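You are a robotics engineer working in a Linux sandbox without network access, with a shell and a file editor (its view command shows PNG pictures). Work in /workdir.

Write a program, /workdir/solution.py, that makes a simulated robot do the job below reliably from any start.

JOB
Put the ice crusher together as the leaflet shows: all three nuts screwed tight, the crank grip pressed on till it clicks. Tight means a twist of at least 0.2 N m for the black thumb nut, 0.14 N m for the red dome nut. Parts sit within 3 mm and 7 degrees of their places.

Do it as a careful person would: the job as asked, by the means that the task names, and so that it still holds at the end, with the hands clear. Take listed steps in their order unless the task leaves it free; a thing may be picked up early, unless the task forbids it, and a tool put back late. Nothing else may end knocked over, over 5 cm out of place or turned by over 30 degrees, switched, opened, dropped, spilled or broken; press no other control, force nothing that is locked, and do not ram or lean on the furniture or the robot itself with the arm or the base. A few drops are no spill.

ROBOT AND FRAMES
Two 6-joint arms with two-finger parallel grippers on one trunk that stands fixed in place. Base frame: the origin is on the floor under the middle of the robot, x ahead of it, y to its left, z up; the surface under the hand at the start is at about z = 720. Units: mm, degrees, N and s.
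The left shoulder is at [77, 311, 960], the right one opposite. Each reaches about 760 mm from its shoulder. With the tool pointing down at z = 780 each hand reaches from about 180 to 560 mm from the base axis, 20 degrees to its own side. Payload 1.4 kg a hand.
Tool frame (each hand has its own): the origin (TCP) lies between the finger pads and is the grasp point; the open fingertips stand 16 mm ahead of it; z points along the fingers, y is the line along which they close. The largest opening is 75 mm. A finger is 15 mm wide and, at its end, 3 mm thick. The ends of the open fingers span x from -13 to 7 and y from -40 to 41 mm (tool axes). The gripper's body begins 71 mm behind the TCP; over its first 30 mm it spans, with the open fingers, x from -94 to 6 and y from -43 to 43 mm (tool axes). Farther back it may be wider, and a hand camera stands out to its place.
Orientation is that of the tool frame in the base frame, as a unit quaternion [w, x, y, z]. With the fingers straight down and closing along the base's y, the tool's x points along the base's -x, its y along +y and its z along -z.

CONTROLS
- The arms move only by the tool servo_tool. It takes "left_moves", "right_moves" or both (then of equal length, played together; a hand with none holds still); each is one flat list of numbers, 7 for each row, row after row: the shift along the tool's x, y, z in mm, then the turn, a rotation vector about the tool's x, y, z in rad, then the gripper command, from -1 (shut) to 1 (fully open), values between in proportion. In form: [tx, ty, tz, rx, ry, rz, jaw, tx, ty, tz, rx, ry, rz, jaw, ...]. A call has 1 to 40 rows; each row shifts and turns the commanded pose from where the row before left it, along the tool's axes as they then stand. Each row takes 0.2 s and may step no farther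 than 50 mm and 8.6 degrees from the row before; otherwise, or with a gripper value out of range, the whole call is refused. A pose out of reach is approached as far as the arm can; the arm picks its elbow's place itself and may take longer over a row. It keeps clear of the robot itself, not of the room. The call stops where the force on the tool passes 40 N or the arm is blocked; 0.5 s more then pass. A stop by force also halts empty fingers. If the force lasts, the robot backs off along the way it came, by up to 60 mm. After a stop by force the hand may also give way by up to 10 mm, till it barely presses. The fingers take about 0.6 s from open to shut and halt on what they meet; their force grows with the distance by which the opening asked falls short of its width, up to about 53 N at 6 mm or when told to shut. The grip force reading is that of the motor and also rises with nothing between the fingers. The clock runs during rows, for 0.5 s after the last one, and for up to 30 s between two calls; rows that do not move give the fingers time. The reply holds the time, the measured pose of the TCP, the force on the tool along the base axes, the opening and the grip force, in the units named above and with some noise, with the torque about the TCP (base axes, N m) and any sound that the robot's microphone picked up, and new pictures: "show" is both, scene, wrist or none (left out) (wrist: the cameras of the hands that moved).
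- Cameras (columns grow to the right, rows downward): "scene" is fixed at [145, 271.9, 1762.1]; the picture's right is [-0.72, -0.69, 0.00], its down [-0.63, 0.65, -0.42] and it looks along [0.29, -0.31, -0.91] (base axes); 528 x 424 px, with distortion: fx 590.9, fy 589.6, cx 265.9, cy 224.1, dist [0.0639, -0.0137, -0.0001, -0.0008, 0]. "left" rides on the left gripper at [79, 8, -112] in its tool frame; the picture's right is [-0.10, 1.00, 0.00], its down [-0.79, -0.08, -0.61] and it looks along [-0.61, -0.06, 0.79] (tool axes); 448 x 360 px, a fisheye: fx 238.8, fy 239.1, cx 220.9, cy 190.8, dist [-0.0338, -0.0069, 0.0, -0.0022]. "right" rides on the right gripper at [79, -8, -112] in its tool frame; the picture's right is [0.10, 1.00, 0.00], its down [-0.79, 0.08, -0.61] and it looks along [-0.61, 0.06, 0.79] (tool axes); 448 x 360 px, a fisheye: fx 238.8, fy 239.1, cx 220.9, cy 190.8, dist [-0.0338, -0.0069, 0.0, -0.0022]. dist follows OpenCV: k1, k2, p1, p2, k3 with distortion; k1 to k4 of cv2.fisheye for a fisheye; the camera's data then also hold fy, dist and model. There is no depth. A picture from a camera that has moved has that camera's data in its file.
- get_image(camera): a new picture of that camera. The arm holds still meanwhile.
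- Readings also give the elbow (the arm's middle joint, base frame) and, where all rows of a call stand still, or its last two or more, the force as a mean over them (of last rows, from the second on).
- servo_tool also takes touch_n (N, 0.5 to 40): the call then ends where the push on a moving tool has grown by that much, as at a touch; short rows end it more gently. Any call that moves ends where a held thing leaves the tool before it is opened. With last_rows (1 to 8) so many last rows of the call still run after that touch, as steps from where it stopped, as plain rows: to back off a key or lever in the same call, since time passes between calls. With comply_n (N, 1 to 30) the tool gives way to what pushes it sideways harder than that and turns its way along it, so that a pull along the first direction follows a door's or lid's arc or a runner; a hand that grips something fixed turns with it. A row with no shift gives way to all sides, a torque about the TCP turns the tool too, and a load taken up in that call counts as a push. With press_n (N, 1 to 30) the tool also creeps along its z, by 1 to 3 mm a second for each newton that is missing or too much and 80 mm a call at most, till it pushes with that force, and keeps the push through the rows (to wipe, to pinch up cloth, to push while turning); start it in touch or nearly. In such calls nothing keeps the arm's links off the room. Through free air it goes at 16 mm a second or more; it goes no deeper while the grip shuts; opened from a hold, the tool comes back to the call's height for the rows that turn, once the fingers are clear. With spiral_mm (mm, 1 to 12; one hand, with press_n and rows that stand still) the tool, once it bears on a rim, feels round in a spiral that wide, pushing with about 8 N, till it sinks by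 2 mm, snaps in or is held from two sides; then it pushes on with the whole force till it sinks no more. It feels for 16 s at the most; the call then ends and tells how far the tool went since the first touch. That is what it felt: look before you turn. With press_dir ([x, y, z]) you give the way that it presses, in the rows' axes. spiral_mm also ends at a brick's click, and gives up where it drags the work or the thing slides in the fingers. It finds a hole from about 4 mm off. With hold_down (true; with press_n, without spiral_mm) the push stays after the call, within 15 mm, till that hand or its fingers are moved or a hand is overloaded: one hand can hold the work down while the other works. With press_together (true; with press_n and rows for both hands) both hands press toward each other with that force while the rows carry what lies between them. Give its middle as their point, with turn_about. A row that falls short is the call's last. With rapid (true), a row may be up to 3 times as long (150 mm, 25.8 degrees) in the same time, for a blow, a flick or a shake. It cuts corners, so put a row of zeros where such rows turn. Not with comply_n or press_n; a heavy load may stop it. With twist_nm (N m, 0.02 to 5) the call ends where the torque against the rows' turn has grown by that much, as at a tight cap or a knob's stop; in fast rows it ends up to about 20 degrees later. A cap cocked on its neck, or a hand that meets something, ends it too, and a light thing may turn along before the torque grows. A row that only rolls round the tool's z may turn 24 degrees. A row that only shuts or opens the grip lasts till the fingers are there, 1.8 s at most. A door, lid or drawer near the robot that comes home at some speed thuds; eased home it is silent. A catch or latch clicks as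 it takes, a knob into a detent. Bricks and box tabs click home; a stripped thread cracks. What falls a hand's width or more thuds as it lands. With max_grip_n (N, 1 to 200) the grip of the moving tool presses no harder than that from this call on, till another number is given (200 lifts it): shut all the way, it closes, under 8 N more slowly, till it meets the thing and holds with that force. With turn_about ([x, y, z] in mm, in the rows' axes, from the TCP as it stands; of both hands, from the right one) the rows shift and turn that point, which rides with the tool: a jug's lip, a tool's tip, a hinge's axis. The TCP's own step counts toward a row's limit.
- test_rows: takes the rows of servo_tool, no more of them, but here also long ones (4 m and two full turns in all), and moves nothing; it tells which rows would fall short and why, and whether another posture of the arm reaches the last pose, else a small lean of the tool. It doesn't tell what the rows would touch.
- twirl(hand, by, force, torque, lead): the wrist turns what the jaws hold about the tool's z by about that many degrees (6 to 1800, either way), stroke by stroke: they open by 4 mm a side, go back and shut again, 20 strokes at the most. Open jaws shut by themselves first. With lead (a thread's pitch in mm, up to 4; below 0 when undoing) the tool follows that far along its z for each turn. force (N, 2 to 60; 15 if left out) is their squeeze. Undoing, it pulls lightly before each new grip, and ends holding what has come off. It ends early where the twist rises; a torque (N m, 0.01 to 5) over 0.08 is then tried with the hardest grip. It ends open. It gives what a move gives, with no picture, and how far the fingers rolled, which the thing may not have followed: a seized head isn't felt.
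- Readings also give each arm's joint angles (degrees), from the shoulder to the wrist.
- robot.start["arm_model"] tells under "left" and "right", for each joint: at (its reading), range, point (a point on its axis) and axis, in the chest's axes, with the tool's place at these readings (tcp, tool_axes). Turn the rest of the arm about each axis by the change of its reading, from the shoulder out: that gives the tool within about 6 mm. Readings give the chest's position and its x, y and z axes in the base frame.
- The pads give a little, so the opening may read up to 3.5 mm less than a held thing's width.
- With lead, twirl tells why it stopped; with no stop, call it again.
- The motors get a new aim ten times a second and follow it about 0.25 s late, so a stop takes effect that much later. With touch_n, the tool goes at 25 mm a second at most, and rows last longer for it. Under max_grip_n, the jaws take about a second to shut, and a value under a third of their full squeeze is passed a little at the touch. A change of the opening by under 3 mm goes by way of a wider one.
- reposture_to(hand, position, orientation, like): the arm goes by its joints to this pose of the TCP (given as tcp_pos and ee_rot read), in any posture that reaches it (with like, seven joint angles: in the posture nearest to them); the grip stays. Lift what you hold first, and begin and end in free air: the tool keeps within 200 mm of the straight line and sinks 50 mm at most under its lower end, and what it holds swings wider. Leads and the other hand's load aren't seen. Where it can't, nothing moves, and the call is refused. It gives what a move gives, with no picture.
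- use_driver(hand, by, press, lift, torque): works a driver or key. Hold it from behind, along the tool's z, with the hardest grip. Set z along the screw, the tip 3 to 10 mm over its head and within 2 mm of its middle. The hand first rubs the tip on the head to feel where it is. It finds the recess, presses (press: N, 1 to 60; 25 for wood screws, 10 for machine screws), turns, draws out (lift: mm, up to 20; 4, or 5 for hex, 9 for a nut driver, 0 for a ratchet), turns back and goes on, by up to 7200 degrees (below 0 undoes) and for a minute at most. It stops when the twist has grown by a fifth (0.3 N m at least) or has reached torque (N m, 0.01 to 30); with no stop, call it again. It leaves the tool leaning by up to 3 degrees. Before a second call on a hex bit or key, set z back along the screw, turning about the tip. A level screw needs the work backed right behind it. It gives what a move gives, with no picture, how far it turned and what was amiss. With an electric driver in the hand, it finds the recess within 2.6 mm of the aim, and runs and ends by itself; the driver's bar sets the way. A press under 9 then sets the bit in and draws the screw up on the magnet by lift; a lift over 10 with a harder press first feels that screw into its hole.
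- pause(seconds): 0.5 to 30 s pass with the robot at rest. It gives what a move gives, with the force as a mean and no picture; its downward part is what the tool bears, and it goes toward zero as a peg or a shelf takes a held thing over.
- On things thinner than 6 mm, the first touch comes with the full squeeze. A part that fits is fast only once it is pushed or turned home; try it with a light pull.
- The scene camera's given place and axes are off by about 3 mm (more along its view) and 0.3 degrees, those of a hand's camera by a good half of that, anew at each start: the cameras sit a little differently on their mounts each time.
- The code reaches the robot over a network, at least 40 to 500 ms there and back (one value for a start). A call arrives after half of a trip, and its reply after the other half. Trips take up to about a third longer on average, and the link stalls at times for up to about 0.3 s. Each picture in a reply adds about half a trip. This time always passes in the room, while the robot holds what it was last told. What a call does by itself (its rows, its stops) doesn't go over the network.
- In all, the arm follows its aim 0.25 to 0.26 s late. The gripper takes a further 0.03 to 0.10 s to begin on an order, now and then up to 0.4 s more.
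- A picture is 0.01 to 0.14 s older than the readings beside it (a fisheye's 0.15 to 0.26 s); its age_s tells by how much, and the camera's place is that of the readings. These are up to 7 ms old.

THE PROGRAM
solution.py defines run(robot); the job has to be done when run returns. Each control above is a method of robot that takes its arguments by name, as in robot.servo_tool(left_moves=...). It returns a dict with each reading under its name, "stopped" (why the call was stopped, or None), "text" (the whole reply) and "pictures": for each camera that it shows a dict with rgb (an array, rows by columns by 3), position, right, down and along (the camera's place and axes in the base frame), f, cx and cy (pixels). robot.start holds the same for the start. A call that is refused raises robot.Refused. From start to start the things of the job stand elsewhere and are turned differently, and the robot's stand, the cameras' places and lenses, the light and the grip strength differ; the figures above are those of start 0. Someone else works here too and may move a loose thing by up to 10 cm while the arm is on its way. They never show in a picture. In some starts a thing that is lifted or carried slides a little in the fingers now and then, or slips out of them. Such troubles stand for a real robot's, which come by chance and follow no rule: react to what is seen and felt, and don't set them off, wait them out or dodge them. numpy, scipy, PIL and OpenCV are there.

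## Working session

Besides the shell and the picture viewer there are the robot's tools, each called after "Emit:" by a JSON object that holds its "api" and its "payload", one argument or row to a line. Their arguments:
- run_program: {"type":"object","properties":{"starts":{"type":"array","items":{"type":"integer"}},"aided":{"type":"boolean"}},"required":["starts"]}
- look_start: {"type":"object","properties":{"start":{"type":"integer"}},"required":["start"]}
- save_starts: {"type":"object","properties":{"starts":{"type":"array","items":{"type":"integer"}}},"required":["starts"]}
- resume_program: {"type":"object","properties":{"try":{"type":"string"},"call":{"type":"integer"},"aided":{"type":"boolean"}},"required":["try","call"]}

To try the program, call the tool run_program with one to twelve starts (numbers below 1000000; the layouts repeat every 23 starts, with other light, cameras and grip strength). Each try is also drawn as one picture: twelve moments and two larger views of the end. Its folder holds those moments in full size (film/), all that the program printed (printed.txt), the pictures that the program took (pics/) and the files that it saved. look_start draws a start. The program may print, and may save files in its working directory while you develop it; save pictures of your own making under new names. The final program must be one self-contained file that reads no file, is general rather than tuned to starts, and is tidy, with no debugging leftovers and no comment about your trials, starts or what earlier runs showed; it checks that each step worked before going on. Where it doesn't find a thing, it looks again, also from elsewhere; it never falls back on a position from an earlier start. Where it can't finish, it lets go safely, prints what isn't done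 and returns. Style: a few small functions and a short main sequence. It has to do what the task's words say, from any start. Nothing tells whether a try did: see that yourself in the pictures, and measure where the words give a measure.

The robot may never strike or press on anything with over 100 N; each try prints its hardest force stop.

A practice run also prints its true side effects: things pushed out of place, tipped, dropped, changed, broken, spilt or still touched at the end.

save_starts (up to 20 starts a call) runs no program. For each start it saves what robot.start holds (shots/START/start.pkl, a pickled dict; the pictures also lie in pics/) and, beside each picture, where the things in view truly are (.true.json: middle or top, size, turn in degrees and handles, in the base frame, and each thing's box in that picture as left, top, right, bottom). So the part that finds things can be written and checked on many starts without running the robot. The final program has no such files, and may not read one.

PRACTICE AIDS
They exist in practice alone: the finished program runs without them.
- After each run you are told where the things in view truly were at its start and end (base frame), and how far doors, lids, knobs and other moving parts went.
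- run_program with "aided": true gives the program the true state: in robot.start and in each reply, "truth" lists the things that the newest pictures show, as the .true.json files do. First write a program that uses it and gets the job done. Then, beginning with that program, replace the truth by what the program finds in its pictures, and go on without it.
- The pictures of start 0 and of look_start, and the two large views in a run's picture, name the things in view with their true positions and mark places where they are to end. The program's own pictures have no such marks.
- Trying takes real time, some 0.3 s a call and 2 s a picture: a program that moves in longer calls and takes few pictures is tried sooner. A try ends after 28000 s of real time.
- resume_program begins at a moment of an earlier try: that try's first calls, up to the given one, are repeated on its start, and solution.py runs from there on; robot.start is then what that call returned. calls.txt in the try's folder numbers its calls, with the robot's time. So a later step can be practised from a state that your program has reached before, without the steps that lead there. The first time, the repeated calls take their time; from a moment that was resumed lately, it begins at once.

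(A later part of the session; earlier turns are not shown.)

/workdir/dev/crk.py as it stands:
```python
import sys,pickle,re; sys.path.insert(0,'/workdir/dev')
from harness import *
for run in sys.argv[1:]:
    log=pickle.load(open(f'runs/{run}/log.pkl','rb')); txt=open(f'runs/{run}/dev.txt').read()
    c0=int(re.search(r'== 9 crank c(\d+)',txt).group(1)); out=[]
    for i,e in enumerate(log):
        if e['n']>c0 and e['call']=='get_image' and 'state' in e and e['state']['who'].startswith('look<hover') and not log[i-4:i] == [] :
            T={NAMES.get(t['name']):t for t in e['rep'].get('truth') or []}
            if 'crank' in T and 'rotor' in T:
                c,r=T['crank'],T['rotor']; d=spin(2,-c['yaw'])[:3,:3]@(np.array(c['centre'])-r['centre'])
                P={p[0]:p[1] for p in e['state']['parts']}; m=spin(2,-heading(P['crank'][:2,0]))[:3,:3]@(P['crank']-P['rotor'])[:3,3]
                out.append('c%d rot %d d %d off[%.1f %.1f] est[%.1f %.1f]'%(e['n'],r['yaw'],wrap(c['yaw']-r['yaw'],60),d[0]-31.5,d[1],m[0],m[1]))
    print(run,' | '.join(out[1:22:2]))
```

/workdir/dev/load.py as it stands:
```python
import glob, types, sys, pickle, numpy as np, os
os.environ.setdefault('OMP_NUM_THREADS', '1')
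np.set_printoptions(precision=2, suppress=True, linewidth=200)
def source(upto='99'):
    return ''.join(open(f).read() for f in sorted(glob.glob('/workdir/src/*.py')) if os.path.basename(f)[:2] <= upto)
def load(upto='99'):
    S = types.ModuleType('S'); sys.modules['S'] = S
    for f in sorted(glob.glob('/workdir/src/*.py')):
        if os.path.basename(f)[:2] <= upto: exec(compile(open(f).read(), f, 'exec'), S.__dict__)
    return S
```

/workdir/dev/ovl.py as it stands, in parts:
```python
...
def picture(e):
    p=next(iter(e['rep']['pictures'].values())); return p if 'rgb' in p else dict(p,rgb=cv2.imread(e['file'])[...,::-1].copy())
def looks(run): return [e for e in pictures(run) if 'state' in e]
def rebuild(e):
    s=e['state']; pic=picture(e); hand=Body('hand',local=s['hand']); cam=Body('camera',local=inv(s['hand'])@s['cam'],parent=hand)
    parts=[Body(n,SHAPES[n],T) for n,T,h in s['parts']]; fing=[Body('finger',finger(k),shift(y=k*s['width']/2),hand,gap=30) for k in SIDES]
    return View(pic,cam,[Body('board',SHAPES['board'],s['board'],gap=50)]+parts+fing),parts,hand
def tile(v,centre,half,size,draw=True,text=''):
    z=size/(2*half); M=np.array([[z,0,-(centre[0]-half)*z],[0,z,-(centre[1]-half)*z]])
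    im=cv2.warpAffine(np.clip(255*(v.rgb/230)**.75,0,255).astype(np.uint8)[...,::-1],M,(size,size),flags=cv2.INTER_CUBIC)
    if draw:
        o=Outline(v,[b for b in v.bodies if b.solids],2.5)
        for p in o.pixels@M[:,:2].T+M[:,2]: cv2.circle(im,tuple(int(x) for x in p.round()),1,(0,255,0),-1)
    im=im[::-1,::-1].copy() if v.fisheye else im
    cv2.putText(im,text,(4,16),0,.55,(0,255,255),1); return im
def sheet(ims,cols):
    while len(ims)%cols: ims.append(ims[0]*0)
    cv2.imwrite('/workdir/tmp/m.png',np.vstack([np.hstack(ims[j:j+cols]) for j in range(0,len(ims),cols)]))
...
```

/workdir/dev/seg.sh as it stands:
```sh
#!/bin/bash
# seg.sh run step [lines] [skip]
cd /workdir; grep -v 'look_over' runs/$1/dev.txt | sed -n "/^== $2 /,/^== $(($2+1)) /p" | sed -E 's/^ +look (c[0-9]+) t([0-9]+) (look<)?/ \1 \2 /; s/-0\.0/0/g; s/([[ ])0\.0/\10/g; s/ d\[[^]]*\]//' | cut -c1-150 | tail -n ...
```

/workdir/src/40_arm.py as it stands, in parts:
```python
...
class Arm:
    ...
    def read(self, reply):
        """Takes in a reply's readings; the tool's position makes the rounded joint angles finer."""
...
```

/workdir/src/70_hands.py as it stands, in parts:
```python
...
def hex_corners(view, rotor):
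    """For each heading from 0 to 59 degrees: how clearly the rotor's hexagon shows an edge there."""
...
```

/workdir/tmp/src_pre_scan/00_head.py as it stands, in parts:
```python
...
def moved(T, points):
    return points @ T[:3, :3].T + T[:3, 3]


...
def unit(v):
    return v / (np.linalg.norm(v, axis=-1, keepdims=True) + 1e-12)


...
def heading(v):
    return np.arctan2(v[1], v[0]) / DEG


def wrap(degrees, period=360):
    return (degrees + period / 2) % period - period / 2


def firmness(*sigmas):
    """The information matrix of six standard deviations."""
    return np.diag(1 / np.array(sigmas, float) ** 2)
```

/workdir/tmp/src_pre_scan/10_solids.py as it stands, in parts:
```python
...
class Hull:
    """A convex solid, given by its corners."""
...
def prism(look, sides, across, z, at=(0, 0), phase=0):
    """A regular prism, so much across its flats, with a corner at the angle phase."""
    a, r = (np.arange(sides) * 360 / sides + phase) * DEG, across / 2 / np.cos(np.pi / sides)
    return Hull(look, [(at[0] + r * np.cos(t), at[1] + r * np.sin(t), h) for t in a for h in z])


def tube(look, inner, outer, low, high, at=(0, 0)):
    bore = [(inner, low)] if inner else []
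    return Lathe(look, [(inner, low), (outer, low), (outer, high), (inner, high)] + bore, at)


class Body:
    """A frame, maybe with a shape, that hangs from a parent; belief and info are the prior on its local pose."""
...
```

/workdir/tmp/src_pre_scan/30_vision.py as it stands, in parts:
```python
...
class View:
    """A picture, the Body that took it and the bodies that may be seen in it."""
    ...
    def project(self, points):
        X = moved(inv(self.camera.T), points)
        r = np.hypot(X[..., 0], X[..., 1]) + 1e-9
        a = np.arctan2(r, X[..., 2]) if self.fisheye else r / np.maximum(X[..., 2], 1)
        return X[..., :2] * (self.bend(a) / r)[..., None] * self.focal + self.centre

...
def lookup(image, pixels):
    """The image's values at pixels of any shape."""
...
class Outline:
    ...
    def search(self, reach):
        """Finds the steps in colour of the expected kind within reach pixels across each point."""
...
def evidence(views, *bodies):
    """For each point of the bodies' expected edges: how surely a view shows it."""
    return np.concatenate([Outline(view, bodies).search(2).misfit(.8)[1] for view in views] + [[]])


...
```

```bash
cd /workdir; sed -i 's/31\.5\*/29.5*/g' dev/tr.py dev/harness.py; sed -i 's/d\[0\]-31.5/d[0]-29.5/' dev/crk.py; dev/seg.sh 029_start0 9 75 14 | cut -c1-100; dev/seg.sh 029_start10 9 75 0 | cut -c1-110 | grep -v scan
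```

```text
 c438 910 hover r crank sup 0.37 err[2.3 4.3 1.1] tilt 1/0 yaw 1 st 0.35[-0.5 1.7]
   land c444 [-1.4 -0.3] rise -1.5 h inf
   scan c445 [-0.6 1.9] rise -1.7 h -0.1
   scan c446 [1.0 -0.1] rise -2.0 h -0.2
   scan c447 [2.9 0.3] rise -2.1 h 0
   scan c448 [6.0 -0.5] rise -1.8 h 0.8
   -> False (3, 0)
 c453 943 hover r crank sup 0.38 err[2.4 3.6 0.9] tilt 1/0 yaw 0 st 0.36[-0.4 2.3]
   swing to 56
 c457 948 hover r crank sup 0.38 err[2.4 3.8 0.6] tilt 1/0 yaw 0 st 0.37[-0.4 2.6]
   land c463 [-2.8 0.5] rise -1.2 h -0.2
   scan c464 [-2.2 1.8] rise -1.8 h -0.7
   scan c465 [-0.7 -0.5] rise -1.6 h -0.4
   scan c466 [2.0 2.2] rise -1.7 h -0.1
   scan c467 [3.9 0.5] rise -1.7 h 0.2
   scan c468 [5.8 2.1] rise -1.6 h 0.5
   -> False (5.5, 0)
 c473 985 hover r crank sup 0.39 err[3.1 3.0 0.6] tilt 1/0 yaw 0 st 0.35[0.1 2.0]
   swing to 64
 c480 994 hover r crank sup 0.35 err[2.9 3.9 0.9] tilt 1/0 yaw 1 st 0.35[0 1.9]
   land c482 [-2.2 1.6] rise -1.4 h -0.9
   scan c483 [-1.8 2.8] rise -1.6 h -1.0
   scan c484 [0.1 3.2] rise -1.9 h -1.2
   scan c485 [3.1 4.2] rise -1.8 h -0.6
   scan c486 [5.9 2.7] rise -2.0 h -0.6
   -> False (3, 1.5)
 c492 1020 hover r crank sup 0.36 err[2.5 3.5 1.5] tilt 1/0 yaw 0 st 0.36[0.1 1.3]
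   swing to 50
 c498 1029 hover r crank sup 0.37 err[3.2 3.8 1.2] tilt 2/0 yaw 0 st 0.32[0 2.3]
   land c500 [-2.1 -2.0] rise -1.6 h -0.1
   scan c501 [-1.3 -1.0] rise -1.9 h -0.3
   scan c502 [0.8 -1.8] rise -2.1 h -0.2
   scan c503 [3.7 -0.7] rise -2.3 h 0
   -> False (3, -1.5)
 c508 1050 hover r crank sup 0.36 err[2.5 3.8 0.6] tilt 1/0 yaw 1 st 0.33[0 2.6]
   swing to 55
 c512 1055 hover r crank sup 0.35 err[3.4 3.2 0.9] tilt 1/0 yaw 0 st 0.36[0.4 2.1]
   land c516 [-1.9 1.0] rise -1.0 h -0.2
   scan c517 [-1.1 2.1] rise -1.3 h -0.5
   scan c518 [0.1 1.4] rise -1.3 h -0.4
   scan c519 [3.6 2.7] rise -1.8 h -0.3
   -> False (3, 0)
 c524 1080 hover r crank sup 0.36 err[3.6 3.2 1.3] tilt 1/0 yaw 1 st 0.35[0.7 1.9]
   swing to 71
 c531 1091 hover r crank sup 0.28 err[2.1 3.8 1.0] tilt 1/1 yaw 1 st 0.39[0.2 0.5]
   land c537 [-1.6 0] rise -1.5 h -1.6
   sunk c538 [-1.1 -0.4] rise -2.3 h -2.3
   scan c539 [-0.1 1.5] rise -1.8 h -1.6
   sunk c540 [-0.1 1.4] rise -2.3 h -2.2
   scan c541 [0.9 0.5] rise -1.8 h -1.5
   sunk c542 [0.9 0.6] rise -2.5 h -2.3
   scan c543 [4.7 1.7] rise -1.8 h -1.0
   scan c544 [6.7 0.1] rise -1.8 h -0.8
   -> False (5.5, 0)
 c549 1130 hover r crank sup 0.29 err[1.8 4.9 0.6] tilt 2/0 yaw 1 st 0.36[0 1.4]
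   swing to 37
 c556 1142 hover r crank sup 0.34 err[3.8 3.4 -0.1] tilt 2/0 yaw 1 st 0.37[-0.1 1.1]
   land c562 [-1.7 1.5] rise -1.7 h -0.2
   scan c563 [-0.7 1.3] rise -2.1 h -0.5
   scan c564 [1.0 -0.2] rise -2.2 h -0.4
   scan c565 [4.3 2.0] rise -2.5 h -0.3
   -> False (3, 1.5)
 c569 1170 hover r crank sup 0.35 err[3.1 4.2 0.1] tilt 2/0 yaw 0 st 0.38[-0.1 0.9]
   swing to 77
 c573 1178 hover r crank sup 0.26 err[1.4 4.4 0.7] tilt 2/1 yaw 0 st 0.41[-0.2 -0.2]
   land c579 [-1.0 -0.6] rise -1.6 h -2.2
   sunk c580 [-0.5 0.3] rise -2.2 h -2.8
   scan c581 [-0.2 0.5] rise -1.8 h -2.3
   sunk c582 [0.3 0.3] rise -2.4 h -2.9
   scan c583 [2.5 -1.6] rise -1.8 h -2.0
   sunk c584 [2.4 -2.1] rise -2.6 h -2.8
   scan c585 [4.6 1.0] rise -2.3 h -2.1
   sunk c586 [4.6 0.8] rise -2.7 h -2.6
   -> False (3, -1.5)
 c593 1220 hover r crank sup 0.29 err[1.0 3.4 0.8] tilt 2/0 yaw 1 st 0.40[-0.2 -0.7]
== 9 crank c382 t904 cpu 107
 take crank c382 t904 right pitch 42 at [359.6 -40.4 729.0] q [ 47.  31. 140. -28. -15.  15.]
 c387 921 glance r crank sup 0.45 err[3.9 -2.8 0] tilt 0/0 yaw 2
 c392 929 glance r crank sup 0.33 err[5.0 -3.5 0] tilt 0/0 yaw 1
 c396 936 glance r crank sup 0.24 err[5.4 -2.8 -0.4] tilt 1/1 yaw 0
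  width 12.5
 c399 947 approach r crank sup 0.26 err[2.5 -2.1 5.8] tilt 1/4 yaw 2 st 0.41[1.5 -0.2]
  q [ 26.  42.  51.  66.  37. -58.]
 c405 957 hover r crank sup 0.30 err[2.9 -2.0 4.4] tilt 3/1 yaw 1 st 0.36[1.5 -0.6]
   land c411 [-3.7 0.7] rise -7.2 h inf
   sunk c412 [-3.8 0.8] rise -8.1 h inf
   -> True (0, 0)
 c418 984 hover r crank sup 0.33 err[3.2 -1.8 4.7] tilt 3/0 yaw 2 st 0.36[1.5 -0.4]
   swing to -142
 c423 995 hover r crank sup 0.42 err[1.8 -2.2 8.2] tilt 4/13 yaw 2 st 0.41[1.8 -0.1]
   land c429 [-2.3 0.1] rise -0.3 h inf
   -> False (3, 0)
 c438 1034 hover r crank sup 0.38 err[1.0 -2.2 16.0] tilt 15/7 yaw 2 st 0.45[1.3 0.7]
  ! follow c439 right hand out of reach, approached as far as the arm can: row 21 (row 21: joint 4 at its end 
   swing to -70
  ! follow c440 right hand out of reach, approached as far as the arm can: row 1 (row 1: joint 4 at its end (1
 c442 1044 hover r crank sup 0.27 err[6.4 -3.2 14.2] tilt 22/1 yaw 2 st 0.44[2.2 0.4]
   land c448 [-2.7 -1.9] rise 4.3 h -1.2
   sunk c449 [-2.7 -2.1] rise 4.1 h -1.6
   sunk c451 [-2.2 -3.8] rise 3.7 h -2.5
   sunk c453 [-1.0 -4.5] rise 3.9 h -2.7
   sunk c455 [1.1 -4.8] rise 4.5 h -2.9
   sunk c457 [2.8 -5.1] rise 5.0 h -3.0
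   sunk c459 [3.2 -5.3] rise 5.0 h -2.8
   sunk c461 [3.0 -5.2] rise 5.1 h -3.2
   sunk c463 [3.1 -5.2] rise 5.1 h -3.9
   -> False (5.5, 0)
  ! follow c465 right hand out of reach, approached as far as the arm can: row 1 (row 1: joint 4 at its end (1
 c467 1111 hover r crank sup 0.41 err[8.0 -4.9 14.6] tilt 30/7 yaw 2 st 0.52[2.3 0.1]
  ! follow c468 right hand out of reach, approached as far as the arm can: row 2 (row 2: joint 4 at its end (1
   swing to -69
  ! follow c469 right hand out of reach, approached as far as the arm can: row 1 (row 1: joint 4 at its end (1
 c471 1117 hover r crank sup 0.40 err[5.3 1.0 13.1] tilt 29/2 yaw 3 st 0.52[2.2 0]
   land c476 [-2.9 1.0] rise 0.8 h -4.1
   sunk c477 [-2.2 0.7] rise 0.6 h -4.6
   -> True (3, 1.5)
  ! follow c478 right hand out of reach, approached as far as the arm can: row 1 (row 1: joint 4 at its end (1
   lower c479 [0.5 -0.7] rise -1.2 h -7.1
  ! follow c480 right hand out of reach, approached as far as the arm can: row 1 (row 1: joint 4 at its end (1
   lower c481 [-0.4 0] rise -3.9 h -10.3
  ! follow c482 right hand out of reach, approached as far as the arm can: row 1 (row 1: joint 4 at its end (1
   lower c483 [-1.0 1.6] rise -4.8 h -12.2
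  ! follow c484 right hand out of reach, approached as far as the arm can: row 1 (row 1: joint 4 at its end (1
   lower c485 [-2.0 2.6] rise -5.7 h -13.3
   lowered 4.0
   swing to -82
  ! open_to c487 stopped in row 1 (right hand): the force on the tool passed its limit at 40 N (the readings a
 c489 1161 check_seat<release r crank sup 0.14 err[14.8 -3.8 5.7] tilt 37/6 yaw 20 st 0.31[3.3 0.8]
 c492 1168 check_seat<release r crank sup 0.16 err[22.6 -1.9 4.8] tilt 37/2 yaw 32 st 0.36[2.6 0.6]
 c495 1175 check_seat<release r crank sup 0.15 err[28.6 -3.0 5.2] tilt 37/3 yaw 41 st 0.39[2.0 -0.1]
Setback: the crank does not sit right.
 c500 1186 glance r stand sup 0.46 err[2.7 0.3 -0.4] tilt 0/0
 c503 1193 check_seat<recover r crank sup 0.16 err[31.7 -1.2 5.0] tilt 37/1 yaw 47 st 0.36[2.6 -0.2]
== 10 dome c503 t1193 cpu 129
```

```bash
cd /workdir; for s in 24 27 28 31; do dev/seg.sh 028_start$s 9 11 | cut -c1-120; done; cat src/10_solids.py
```

```text
== 9 crank c978 t2236 cpu 235
 take crank c978 t2236 right pitch 30 at [302.4 -64.8 730.2] q [ 37.  29. 126.  16.  30. -85.]
 c981 2245 glance r crank sup 0.78 err[-4.3 -5.4 0.7] tilt 1/2 yaw 0
 c983 2248 glance r crank sup 0.77 err[-5.0 -4.9 0.1] tilt 1/2 yaw 0
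 c987 2254 glance r crank sup 0.86 err[-3.4 -4.3 0.3] tilt 1/2 yaw -1
  width 21.0
 c990 2261 approach r crank sup 0.36 err[-1.6 -4.2 0.2] tilt 2/1 yaw -2 st 0.49[-3.4 -4.3]
  q [ 29.  36.  57.  61.  18. -30.]
 c996 2269 hover r crank sup 0.31 err[-1.6 -4.3 0.1] tilt 1/0 yaw -2 st 0.46[-3.5 -5.1]
 c1000 2274 hover r crank sup 0.29 err[-1.7 -4.5 -0.2] tilt 1/0 yaw -2 st 0.45[-3.5 -4.7]
   lean [-0.4 1.4] rise -0.9
== 9 crank c773 t2029 cpu 272
 take crank c773 t2029 left pitch 30 at [307.6 38.0 729.0] q [-48.  26. 136. -16.  -1.  -4.]
 c776 2038 glance l crank sup 0.65 err[-1.6 0.3 0] tilt 0/0 yaw 0
 c779 2042 glance l crank sup 0.62 err[-0.9 0.2 0] tilt 0/0 yaw 0
 c783 2049 glance l crank sup 0.57 err[-5.1 3.8 4.1] tilt 1/3 yaw 1
  width 23.5
 c786 2057 approach l crank sup 0.39 err[-5.7 9.2 6.5] tilt 4/4 yaw 1 st 0.64[-2.2 0.7]
  q [-29.  26.  73.  52. -23.  30.]
 c792 2067 hover l crank sup 0.37 err[-5.4 7.7 4.7] tilt 5/5 yaw 2 st 0.55[-2.3 0.2]
 c798 2076 hover l crank sup 0.34 err[-4.6 8.2 5.5] tilt 4/1 yaw 2 st 0.54[-2.6 0.5]
   lean [-7.4 4.8] rise 2.6
== 9 crank c710 t1777 cpu 233
 take crank c710 t1777 left pitch 42 at [332.4 -25.5 729.2] q [-62.  51.  88.  46.  44. -95.]
 c713 1785 glance l crank sup 0.62 err[-3.2 -2.6 0.7] tilt 0/4 yaw -1
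 c715 1788 glance l crank sup 0.56 err[-4.8 -3.6 1.3] tilt 0/5 yaw -0
 c721 1798 glance l crank sup 0.49 err[-2.5 -3.6 2.7] tilt 1/4 yaw 1
  width 21.2
 c724 1807 approach l crank sup 0.32 err[-2.1 3.1 2.9] tilt 3/2 yaw 1 st 0.59[2.6 -5.1]
  q [-30.  29.  74.  39. -18.  27.]
 c730 1816 hover l crank sup 0.28 err[-1.8 3.1 3.3] tilt 2/2 yaw 0 st 0.46[2.5 -4.2]
 c736 1826 hover l crank sup 0.26 err[0.6 3.3 2.0] tilt 1/2 yaw 1 st 0.50[2.0 -4.4]
   lean [-6.4 5.5] rise 1.0
== 9 crank c753 t1792 cpu 237
 take crank c753 t1792 right pitch 42 at [366.5 -52.0 729.0] q [ 54.  39. 111.  22. -42.  86.]
 c758 1810 glance r crank sup 0.63 err[1.8 -0.1 0] tilt 0/0 yaw 1
 c760 1813 glance r crank sup 0.50 err[-2.5 1.6 0] tilt 0/0 yaw 2
 c764 1819 glance r crank sup 0.34 err[2.3 -0.8 -1.1] tilt 0/1 yaw 0
  width 21.3
 c767 1829 approach r crank sup 0.47 err[2.6 5.0 0] tilt 2/3 yaw -1 st 0.59[3.3 5.0]
  q [ 16.   9.  98.  48.  35. -56.]
 c773 1837 hover r crank sup 0.49 err[2.3 5.3 -0.1] tilt 2/0 yaw -1 st 0.52[2.9 5.5]
 c776 1841 hover r crank sup 0.48 err[3.2 4.4 -1.2] tilt 2/1 yaw -2 st 0.62[4.3 4.7]
   lean [1.5 -0.9] rise -1.2
# ---------------------------------------------------------------- shapes

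# How each material looks from above and from the side.
LOOKS = {'wood': ((150, 125, 95), (115, 90, 60)), 'mat': ((76, 87, 95), (115, 88, 55)),
         'red': ((150, 48, 48), (100, 26, 26)), 'blue': ((42, 62, 160), (24, 34, 105)),
         'white': ((185, 185, 185), (128, 130, 130)), 'black': ((50, 50, 52), (24, 24, 25)),
         'brass': ((150, 112, 30), (95, 68, 16)), 'steel': ((175, 178, 186), (84, 85, 92)),
         'thread': ((175, 178, 186), (135, 137, 143)), 'hole': ((35, 35, 35), (35, 35, 35)),
         'dull': ((95, 96, 103), (84, 85, 92)),
         'hand': ((48, 48, 50), (40, 40, 42)), 'paper': ((165, 162, 160), (150, 148, 146))}


class Lathe:
    """A solid of revolution; its outline (radius, height) runs outward, upward and back."""

    def __init__(self, look, outline, at=(0, 0)):
        self.look, self.at, self.outline = look, np.array([*at, 0.]), np.array(outline, float)
        self.start, self.run = self.outline[:-1], np.diff(self.outline, axis=0)
        self.normal = unit(np.c_[self.run[:, 1], -self.run[:, 0]])

    def hit(self, eye, rays):
        """Distance and surface normal at which each ray from the eye enters."""
        e, (nr, nz) = eye - self.at, self.normal.T
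        c, dz = (self.normal * self.start).sum(1) - nz * e[2], nz * rays[:, 2:]
        A = nr ** 2 * (rays[:, :2] ** 2).sum(1, keepdims=True) - dz ** 2
        B = nr ** 2 * (rays[:, :2] @ e[:2])[:, None] + c * dz
        root = np.sqrt(np.maximum(B * B - A * (nr ** 2 * (e[:2] @ e[:2]) - c ** 2), 0))
        t = (-B - np.where(nr < 0, -root, root)) / (A + 1e-15)
        x, y, z = (e[k] + t * rays[:, k:k + 1] for k in range(3))
        r, z = np.sqrt(x * x + y * y) - self.start[:, 0], z - self.start[:, 1]
        along = (r * self.run[:, 0] + z * self.run[:, 1]) / (self.run ** 2).sum(1)
        t = np.where((along >= 0) & (along <= 1) & (abs(r * nr + z * nz) < .05) & (t > 0), t, np.inf)
        k = np.arange(len(rays)), t.argmin(1)
        return t[k], np.c_[unit(np.c_[x[k], y[k]]) * nr[k[1], None], nz[k[1]]]

    def edges(self, eye, gap):
        """Points and tangents along the rims and the flanks' outlines."""
        points, tangents, e = [], [], eye - self.at
        for r, z in np.unique(self.outline[self.outline[:, 0] > 0], axis=0):
            a = np.linspace(0, 2 * np.pi, int(np.clip(2 * np.pi * r / gap, 8, 90)), endpoint=False)
            points.append(np.c_[r * np.cos(a), r * np.sin(a), 0 * a + z])
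            tangents.append(np.c_[-np.sin(a), np.cos(a), 0 * a])
        for (r, z), (dr, dz), (nr, nz) in zip(self.start, self.run, self.normal):
            cos = (r - nz / nr * (e[2] - z)) / np.hypot(*e[:2]) if dz > 0 else 2
            for a in np.arctan2(e[1], e[0]) + np.array([-1, 1]) * np.arccos(cos) if abs(cos) < 1 else ():
                out = np.array([np.cos(a), np.sin(a), 0])
                s = spaced(np.hypot(dr, dz), gap)
                points.append((r + s * dr) * out + (z + s * dz) * UP)
                tangents.append(0 * s + unit(dr * out + dz * UP))
        return np.vstack(points) + self.at, np.vstack(tangents)

    def skin(self, gap):
        """Points on the surface."""
        rims = np.vstack([self.outline] + [a + spaced(np.hypot(*d), gap) * d for a, d in zip(self.start, self.run)
                                           if np.hypot(*d) > 1.5 * gap])
        turns = [np.linspace(0, 2 * np.pi, int(2 * np.pi * r / gap) + 4, endpoint=False) for r, _ in rims]
        return np.vstack([np.c_[r * np.cos(a), r * np.sin(a), 0 * a + z] for (r, z), a in zip(rims, turns)]) + self.at


class Hull:
    """A convex solid, given by its corners."""

    def __init__(self, look, corners):
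        hull = ConvexHull(np.array(corners, float))
        self.look, self.planes = look, np.unique(hull.equations.round(6), axis=0)
        self.corners = hull.points[hull.vertices]
        self.faces, normals = hull.points[hull.simplices], hull.equations[:, :3]
        self.lines = [np.delete(self.faces[i], k, 0) for i, near in enumerate(hull.neighbors)
                      for k, j in enumerate(near) if j > i and normals[i] @ normals[j] < .995]

    def hit(self, eye, rays):
        slope = rays @ self.planes[:, :3].T + 1e-12
        t = -(self.planes[:, :3] @ eye + self.planes[:, 3]) / slope
        enter, leave = np.where(slope < 0, t, -np.inf), np.where(slope > 0, t, np.inf).min(1)
        first = enter.max(1)
        return np.where((first < leave) & (first > 0), first, np.inf), self.planes[enter.argmax(1), :3]

    def edges(self, eye, gap):
        points = [a + spaced(np.linalg.norm(b - a), gap) * (b - a) for a, b in self.lines]
        return np.vstack(points), np.vstack([0 * p + unit(b - a) for p, (a, b) in zip(points, self.lines)])

    def skin(self, gap):
        points = []
        for face in self.faces:
            n = int(np.linalg.norm(face - face[[1, 2, 0]], axis=1).max() / gap) + 1
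            i, j = np.triu_indices(n + 1)
            points.append(np.c_[i, j - i, n - j] / n @ face)
        return thinned(np.vstack([self.corners, *points]), gap)

    def distance(self, points):
        """How far points lie outside (a little less off the corners)."""
        return (points @ self.planes[:, :3].T + self.planes[:, 3]).max(-1)


def thinned(points, gap):
    return points[np.unique((points / gap).round(), axis=0, return_index=True)[1]]


def spaced(length, gap):
    n = int(np.clip(length / gap, 1, 60))
    return (np.arange(n)[:, None] + .5) / n


def box(look, x, y, z):
    return Hull(look, list(itertools.product(x, y, z)))


def prism(look, sides, across, z, at=(0, 0), phase=0):
    """A regular prism, so much across its flats, with a corner at the angle phase."""
    a, r = (np.arange(sides) * 360 / sides + phase) * DEG, across / 2 / np.cos(np.pi / sides)
    return Hull(look, [(at[0] + r * np.cos(t), at[1] + r * np.sin(t), h) for t in a for h in z])


def tube(look, inner, outer, low, high, at=(0, 0)):
    bore = [(inner, low)] if inner else []
    return Lathe(look, [(inner, low), (outer, low), (outer, high), (inner, high)] + bore, at)


class Body:
    """A frame, maybe with a shape, that hangs from a parent; belief and info are the prior on its local pose."""

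    def __init__(self, name, solids=(), local=np.eye(4), parent=None, info=None, gap=4):
        self.name = name
        self.reshape(solids, gap)
        self.put(local, parent, info)

    def reshape(self, solids, gap=7):
        self.solids = list(solids)
        self.skin = np.vstack([s.skin(gap) for s in solids] or [np.zeros((1, 3))])
        self.middle = (self.skin.min(0) + self.skin.max(0)) / 2
        self.radius = np.linalg.norm(self.skin - self.middle, axis=1).max() + 4

    def put(self, local, parent=None, info=None):
        self.local, self.belief, self.parent, self.info = local, local, parent, info

    @property
    def T(self):
        return self.local if self.parent is None else self.parent.T @ self.local

    def chain(self):
        return [self] + (self.parent.chain() if self.parent else [])


def cast(bodies, eye, rays):
    """What the rays meet: distance, index of the body (-1 for none) and the colour to expect."""
    depth, index = np.full(len(rays), np.inf), np.full(len(rays), -1)
    colour = np.tile(np.array(LOOKS['wood'][0], float), (len(rays), 1))
    for i, body in enumerate(bodies):
        T = body.T
        centre = moved(T, body.middle) - eye
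        near = np.flatnonzero(centre @ centre - np.maximum(rays @ centre, 0) ** 2 < body.radius ** 2)
        for solid in body.solids if len(near) else ():
            t, normal = solid.hit(moved(inv(T), eye), rays[near] @ T[:3, :3])
            first = t < depth[near]
            top, side = np.array(LOOKS[solid.look], float)
            depth[near[first]], index[near[first]] = t[first], i
            colour[near[first]] = side + np.clip(normal[first] @ T[2, :3], 0, 1)[:, None] * (top - side)
    return depth, index, colour
```

```bash
cd /workdir; cat > dev/t_hex2.py <<'EOF'
import sys,re; sys.path.insert(0,'/workdir/dev')
from ovl import *
ims=[]
for run in sorted(os.path.basename(r) for r in glob.glob('/workdir/runs/02[89]_start*')):
    txt=open(f'/workdir/runs/{run}/dev.txt').read(); m=re.search(r'== 9 crank c(\d+)',txt)
    if not m: continue
    c0=int(m.group(1)); L=looks(run); pre=[e for e in L if e['n']<=c0][-1:]; app=[e for e in L if e['n']>c0 and e['state']['who'].startswith('look<approach')][:1]
    lid=[e for e in L if e['n']<=c0 and e['state']['who'].startswith('look<approach')][-1:]
    out=[]
    for e in lid+pre+app:
        v,parts,hand=rebuild(e); r=next(p for p in parts if p.name=='rotor'); t=[t for t in e['rep']['truth'] if t['name']=='toothed rotor']
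        c=hex_corners(v,r); out.append('%4.0f (%.0f/%.0f)'%(wrap(c.argmax()+30-t[0]['yaw'],60) if t else 99,c.max(),np.median(c)))
        if e is pre[0]: ims.append(tile(v,v.project(moved(r.T,np.array([0,0,93.]))),22,260,False,run[9:]+' '+out[-1]))
    print(run,*out)
sheet(ims,6)
EOF
python3 dev/t_hex2.py
```

```text
028_start24   12 (9/6)  -26 (4/2)  -20 (4/2)
028_start27  -12 (9/4)   -3 (6/2)    0 (17/5)
028_start28    5 (10/5)    8 (7/3)   -2 (8/3)
028_start31    1 (6/3)    0 (11/2)    2 (16/3)
029_start0   -2 (11/3)    1 (15/1)    6 (27/8)
029_start10   -3 (7/2)   -1 (4/2)    5 (22/3)
029_start12   17 (8/4)   10 (5/2)  -20 (19/6)
029_start13   23 (5/3)    6 (4/2)  -10 (16/3)
029_start16   -1 (16/4)    0 (17/1)    4 (14/4)
029_start2    6 (15/4)  -10 (5/3)  -12 (7/4)
029_start6    2 (4/1)   -1 (9/4)   -5 (30/4)
029_start7   -4 (2/1)   -2 (5/2)   11 (11/3)
029_start9    4 (12/4)  -16 (5/3)   22 (18/9)
```

View /workdir/tmp/m.png

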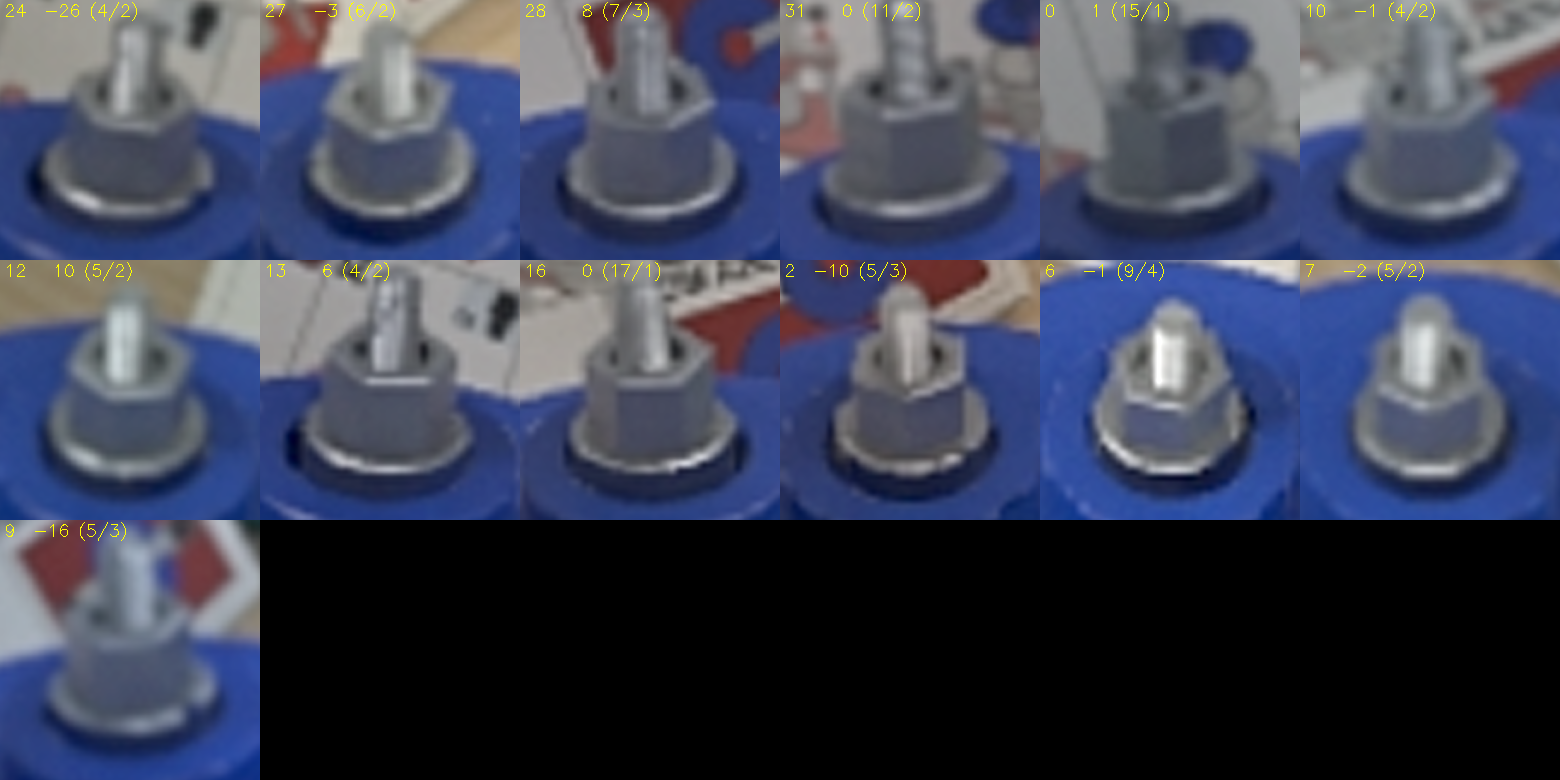

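```bash
cd /workdir; cat > dev/t_hex3.py <<'EOF'
import sys,re,os; sys.path.insert(0,'/workdir/dev')
from ovl import *
if not os.path.exists('/workdir/tmp/hexv.pkl'):
  D=[]
  for run in sorted(os.path.basename(r) for r in glob.glob('/workdir/runs/02[89]_start*')):
    txt=open(f'/workdir/runs/{run}/dev.txt').read(); m=re.search(r'== 9 crank c(\d+)',txt)
    if not m: continue
    c0=int(m.group(1)); L=looks(run); pre=[e for e in L if e['n']<=c0][-1:]; app=[e for e in L if e['n']>c0 and e['state']['who'].startswith('look<approach')][:1]
    lid=[e for e in L if e['n']<=c0 and e['state']['who'].startswith('look<approach')][-1:]
    c5=int(re.search(r'== 5 hopper c(\d+)',txt).group(1)); rot=[e for e in L if e['n']<=c5][-1:]
    row=[]
    for e in rot+lid+pre+app:
        v,parts,hand=rebuild(e); r=next(p for p in parts if p.name=='rotor'); t=[t for t in e['rep']['truth'] if t['name']=='toothed rotor']
        row.append((picture(e),e['state']['cam'],r.T,t[0]['yaw'] if t else None))
    D.append((run,row))
  pickle.dump(D,open('/workdir/tmp/hexv.pkl','wb'))
D=pickle.load(open('/workdir/tmp/hexv.pkl','rb'))
def corners(view,centre,A=6.9,half=80,gap=1,hx=1,wb=1,pw=1):
    angles = heading(view.camera.T[:3, 3] - centre) + np.arange(-half, half+1, 5)
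    radii = A / np.cos(wrap(angles - np.arange(60)[:, None], 60) * DEG)
    rim = centre + np.stack([radii * np.cos(angles * DEG), radii * np.sin(angles * DEG), 0 * radii], -1)
    top, foot = view.project(rim + 97.7 * UP), view.project(rim + 87.5 * UP)
    down = unit((foot - top).mean((0, 1))); side=down[::-1]*[1,-1]
    light = np.log(view.rgb.mean(2)+10)
    offs = np.arange(-hx,hx+.1,.5)[:,None,None]*side+np.arange(-3,3.1,.5)[:,None]*down
    def step(edge,s):
        at=edge+offs[:,:,None,None]; d=s*(lookup(light,at-gap*down)-lookup(light,at+gap*down))
        return (np.sign(d)*abs(d)**pw).mean(3).max(1)
    return (step(top,1)+wb*step(foot,-1)).max(0)
def ev(show=False,**k):
    E=[]
    for run,row in D:
        out=[]
        for pic,cam,T,yaw in row:
            v=View(pic,Body('c',local=cam)); c=corners(v,T[:3,3],**k); out.append(wrap(c.argmax()-yaw,60) if yaw is not None else np.nan)
        E.append(out)
        if show: print(run,np.array(out))
    E=np.array(E); print(k,'rms',np.sqrt(np.nanmean(E**2,0)),'n>5',(abs(E)>5).sum(0))
ev(True)
for k in (dict(A=6.5),dict(A=7.2),dict(half=60),dict(gap=.7),dict(gap=1.5),dict(hx=0),dict(hx=2),dict(wb=0),dict(wb=.5),dict(pw=.5)): ev(**k)
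EOF
python3 dev/t_hex3.py
```

```text
028_start24 [ 6. 28. 19. -8.]
028_start27 [ 9. 21. -4.  4.]
028_start28 [ 13. -19. -28.   9.]
028_start31 [ -1. -29.  21.  13.]
029_start0 [ 26.  -9. -22.  10.]
029_start10 [-3. -9.  0. 16.]
029_start12 [-13.  14.  -9.  27.]
029_start13 [  6.  15.   7. -18.]
029_start16 [ 11.   6. -24. -23.]
029_start2 [ 7. 26. -9.  4.]
029_start6 [-3. -1.  1. 19.]
029_start7 [ -4.  25. -30.  -2.]
029_start9 [ -8. -24.   1.  -9.]
{} rms [10.51 19.46 17.04 14.49] n>5 [ 9 12  9 10]
{'A': 6.5} rms [ 9.84 18.84 15.17 15.45] n>5 [10 12  8  8]
{'A': 7.2} rms [10.44 18.89 14.17 14.29] n>5 [ 6 11  8  9]
{'half': 60} rms [10.46 15.55 14.22 14.57] n>5 [8 9 9 8]
{'gap': 0.7} rms [ 7.85 18.55 14.86 13.23] n>5 [ 5 10  8  9]
{'gap': 1.5} rms [12.68 18.47 12.54 16.11] n>5 [11 10  8  7]
{'hx': 0} rms [10.46 19.97 17.15 13.74] n>5 [ 8 12  9  9]
{'hx': 2} rms [11.12 18.26 16.31 14.51] n>5 [10 12  9  9]
{'wb': 0} rms [ 5.23 17.34  9.55 11.43] n>5 [ 3 10  6  8]
{'wb': 0.5} rms [10.03 20.24 11.31 12.48] n>5 [ 6 10  9  7]
{'pw': 0.5} rms [12.49 15.28 13.34 11.64] n>5 [ 7  8  8 10]
```

```bash
cd /workdir; cat > dev/t_hex4.py <<'EOF'
import sys; sys.path.insert(0,'/workdir/dev')
from ovl import *
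D=pickle.load(open('/workdir/tmp/hexv.pkl','rb')); ims=[]
for run,row in D[:12]:
    pic,cam,T,yaw=row[2]; v=View(pic,Body('c',local=cam)); c=v.project(T[:3,3]+93*UP); half=20; size=390
    im=tile(v,c,half,size,False,run[9:]); z=size/(2*half)
    for h in (97.7,87.5):
        a=(yaw+30+60*np.arange(6))*DEG; P=v.project(T[:3,3]+np.c_[7.97*np.cos(a),7.97*np.sin(a),0*a+h])
        for p in P: cv2.circle(im,tuple(int(x) for x in (size-1-(p-c+half)*z).round()),3,(0,255,0) if h>90 else (0,0,255),-1)
    ims.append(im)
sheet(ims,4)
EOF
python3 dev/t_hex4.py
```

```text
(no output)
```

View /workdir/tmp/m.png

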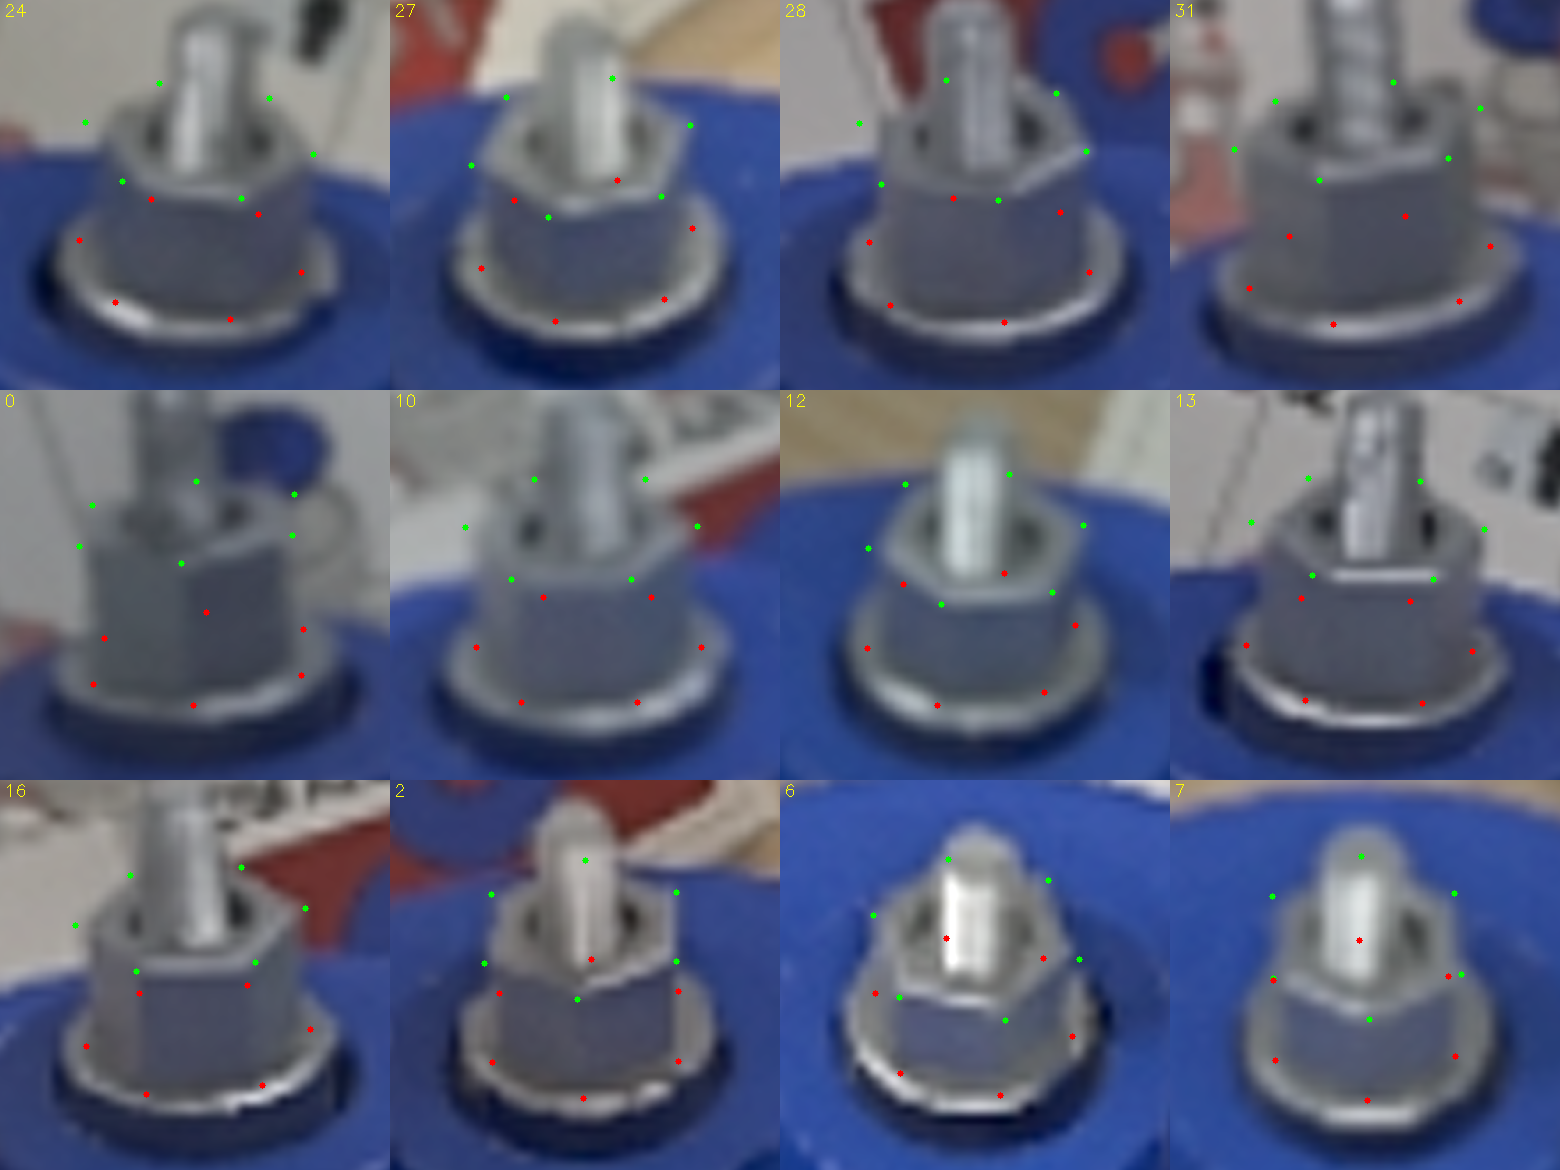

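```bash
cd /workdir; python3 - <<'EOF'
import re
s=open('dev/t_hex3.py').read()
s=s[:s.index('ev(True)')].replace('A=6.9,half=80,gap=1,hx=1,wb=1,pw=1','A=6.1,half=70,gap=.7,hx=1,wb=0,pw=1,ch=(1,0,0),top_=97.7,vy=3').replace('np.log(view.rgb.mean(2)+10)','np.log(view.rgb+10)@np.float32(ch)').replace('97.7 * UP','top_ * UP').replace('np.arange(-3,3.1,.5)','np.arange(-vy,vy+.1,.5)')
s+='''ev(True)
for k in (dict(A=5.8),dict(A=6.4),dict(half=55),dict(half=85),dict(gap=.5),dict(gap=1.1),dict(hx=0),dict(hx=2),dict(wb=1),dict(wb=.5),dict(pw=.5),dict(ch=(.3,.3,.3)),dict(ch=(1,0,-.5)),dict(ch=(.5,.5,-1)),dict(vy=2),dict(vy=1.5,top_=97.3),dict(vy=1.5,top_=98)): ev(**k)
'''
open('dev/t_hex3.py','w').write(s)
EOF
python3 dev/t_hex3.py
```

```text
028_start24 [ 0. 29.  4.  1.]
028_start27 [-1. 24.  1.  0.]
028_start28 [ 2.  8. -3.  8.]
028_start31 [-1. 15.  6.  8.]
029_start0 [  6.  23. -16.   0.]
029_start10 [ -1. -27.   0.   3.]
029_start12 [-3. 14.  0.  8.]
029_start13 [ 4. -9.  3. 27.]
029_start16 [ 6. 16. -1.  3.]
029_start2 [ 1. 26. -2.  3.]
029_start6 [ -1.  13.   0. -14.]
029_start7 [-1. 23. -1. -2.]
029_start9 [  2. -11.   0. -26.]
{} rms [ 2.92 19.6   5.06 11.85] n>5 [ 2 13  2  6]
{'A': 5.8} rms [ 2.83 19.26  4.99 10.1 ] n>5 [ 1 10  2  6]
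{'A': 6.4} rms [ 3.5  18.71  7.79 10.19] n>5 [2 9 3 5]
{'half': 55} rms [ 3.4  12.39  5.77 12.96] n>5 [ 3 10  5  6]
{'half': 85} rms [ 3.04 18.59  6.89  9.98] n>5 [ 1 11  3  7]
{'gap': 0.5} rms [ 3.4  18.59  5.12 10.62] n>5 [ 1 10  3  7]
{'gap': 1.1} rms [ 4.79 18.1   5.04 14.53] n>5 [ 3 11  4  7]
{'hx': 0} rms [ 3.4  16.75  5.95 10.87] n>5 [ 1 10  5  7]
{'hx': 2} rms [ 2.54 20.04  5.02 12.1 ] n>5 [ 1 12  2  5]
{'wb': 1} rms [ 8.   17.1   9.05 14.84] n>5 [ 8 12  5  8]
{'wb': 0.5} rms [ 5.18 18.53  6.65 14.58] n>5 [ 5 12  3  8]
{'pw': 0.5} rms [ 6.31 18.25  5.26 10.14] n>5 [ 4 11  1  6]
{'ch': (0.3, 0.3, 0.3)} rms [ 3.04 17.75  4.95 11.25] n>5 [ 2 12  2  7]
{'ch': (1, 0, -0.5)} rms [ 2.95 17.    5.3  12.01] n>5 [ 2 12  2  6]
{'ch': (0.5, 0.5, -1)} rms [14.37 20.22 13.38 13.57] n>5 [11 13  5  6]
{'vy': 2} rms [ 2.92 18.55  5.06 13.1 ] n>5 [ 2 13  2  7]
{'vy': 1.5, 'top_': 97.3} rms [ 2.65 16.54  5.04 12.93] n>5 [ 0 13  1  7]
{'vy': 1.5, 'top_': 98} rms [ 2.45 13.98  4.22  7.93] n>5 [ 0 10  2  7]
```

```bash
cd /workdir; cat > dev/t_crank.py <<'EOF'
import sys,re,os; sys.path.insert(0,'/workdir/dev')
from ovl import *
V=[]
for run in sorted(os.path.basename(r) for r in glob.glob('/workdir/runs/02[89]_start*')):
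    txt=open(f'/workdir/runs/{run}/dev.txt').read(); m=re.search(r'== 9 crank c(\d+)',txt)
    if not m or run.endswith(('start16','start6','start28')): continue
    c0=int(m.group(1)); L=[e for e in looks(run) if e['n']>c0][:2]
    for e in L:
        v,parts,hand=rebuild(e); p=next(p for p in parts if p.name=='crank'); V.append((v,p,p.T))
def shape(R=12.4,H=9.8,hx=13.8,w=5.7,z0=2,z1=8.2,end=70.8,px=62.4,pr=2.6,pt=22,ch=0):
    pts=[(x,y,z) for x in (10,end) for y in (-w,w) for z in (z0,z1)]
    if ch: pts+=[(x,y,z) for x in (10,end+ch) for y in (-w-ch,w+ch) for z in (z0,z1-ch)]
    return [tube('steel',0,R,0,H),prism('hole',6,hx,(H-1,H+.05),phase=30),Hull('steel',pts),tube('steel',0,pr,z1,pt,(px,0))]
def ev(**k):
    s=shape(**k); tot=0; sup=[]
    for v,p,T in V:
        p.solids=s; p.put(T,None,firmness(2,2,1.5,1,1,2)); fit([v],[p],[p],(3,2)); e=evidence([v],p); tot+=(e-.3).sum(); sup.append(e.sum()/(.8*len(e)+5))
    return tot,np.mean(sup)
k=dict(R=12.4,H=9.8,hx=13.8,w=5.7,z0=2,z1=8.2,end=70.8,px=62.4,pr=2.6,pt=22); best=ev(**k); print(best)
for it,st in enumerate((.8,.4,.25)):
    for n in k:
        for s in (1,-1):
            while True:
                t=dict(k); t[n]+=s*st*(2 if n in('z0','end') else 1); r=ev(**t)
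                if r[0]>best[0]+1: best=r; k=t
                else: break
    print({a:round(b,2) for a,b in k.items()},best,flush=True)
for ch in (.6,1,1.4): print(ch,ev(**k,ch=ch),ev(**dict(k,w=k['w']-ch/2,end=k['end']-ch/2),ch=ch))
EOF
time python3 dev/t_crank.py
```

```text
(np.float64(526.5346003704326), np.float64(0.5897760709619144))
{'R': 12.4, 'H': 8.2, 'hx': 13.0, 'w': 6.5, 'z0': 8.4, 'z1': 8.2, 'end': 70.8, 'px': 62.4, 'pr': 2.6, 'pt': 20.4} (np.float64(1232.3983605941787), np.float64(0.7550164092414883))
{'R': 12.4, 'H': 9.0, 'hx': 13.0, 'w': 6.5, 'z0': 8.4, 'z1': 8.6, 'end': 70.8, 'px': 62.0, 'pr': 2.6, 'pt': 20.4} (np.float64(1254.0212391510631), np.float64(0.7576133871511761))
{'R': 12.4, 'H': 9.0, 'hx': 13.0, 'w': 6.5, 'z0': 8.4, 'z1': 8.6, 'end': 70.8, 'px': 62.0, 'pr': 2.6, 'pt': 20.4} (np.float64(1254.0212391510631), np.float64(0.7576133871511761))
0.6 (np.float64(1124.3941229375746), np.float64(0.7165778419552874)) (np.float64(1235.8019000180648), np.float64(0.7477563615579427))
1 (np.float64(857.3797021551975), np.float64(0.655258990272203)) (np.float64(1037.2007610949902), np.float64(0.7148327799709094))
1.4 (np.float64(506.91694227395277), np.float64(0.5455577439128454)) (np.float64(916.9507570400285), np.float64(0.6886390172192534))
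real	1m8.673s
user	1m8.556s
sys	0m0.196s
```

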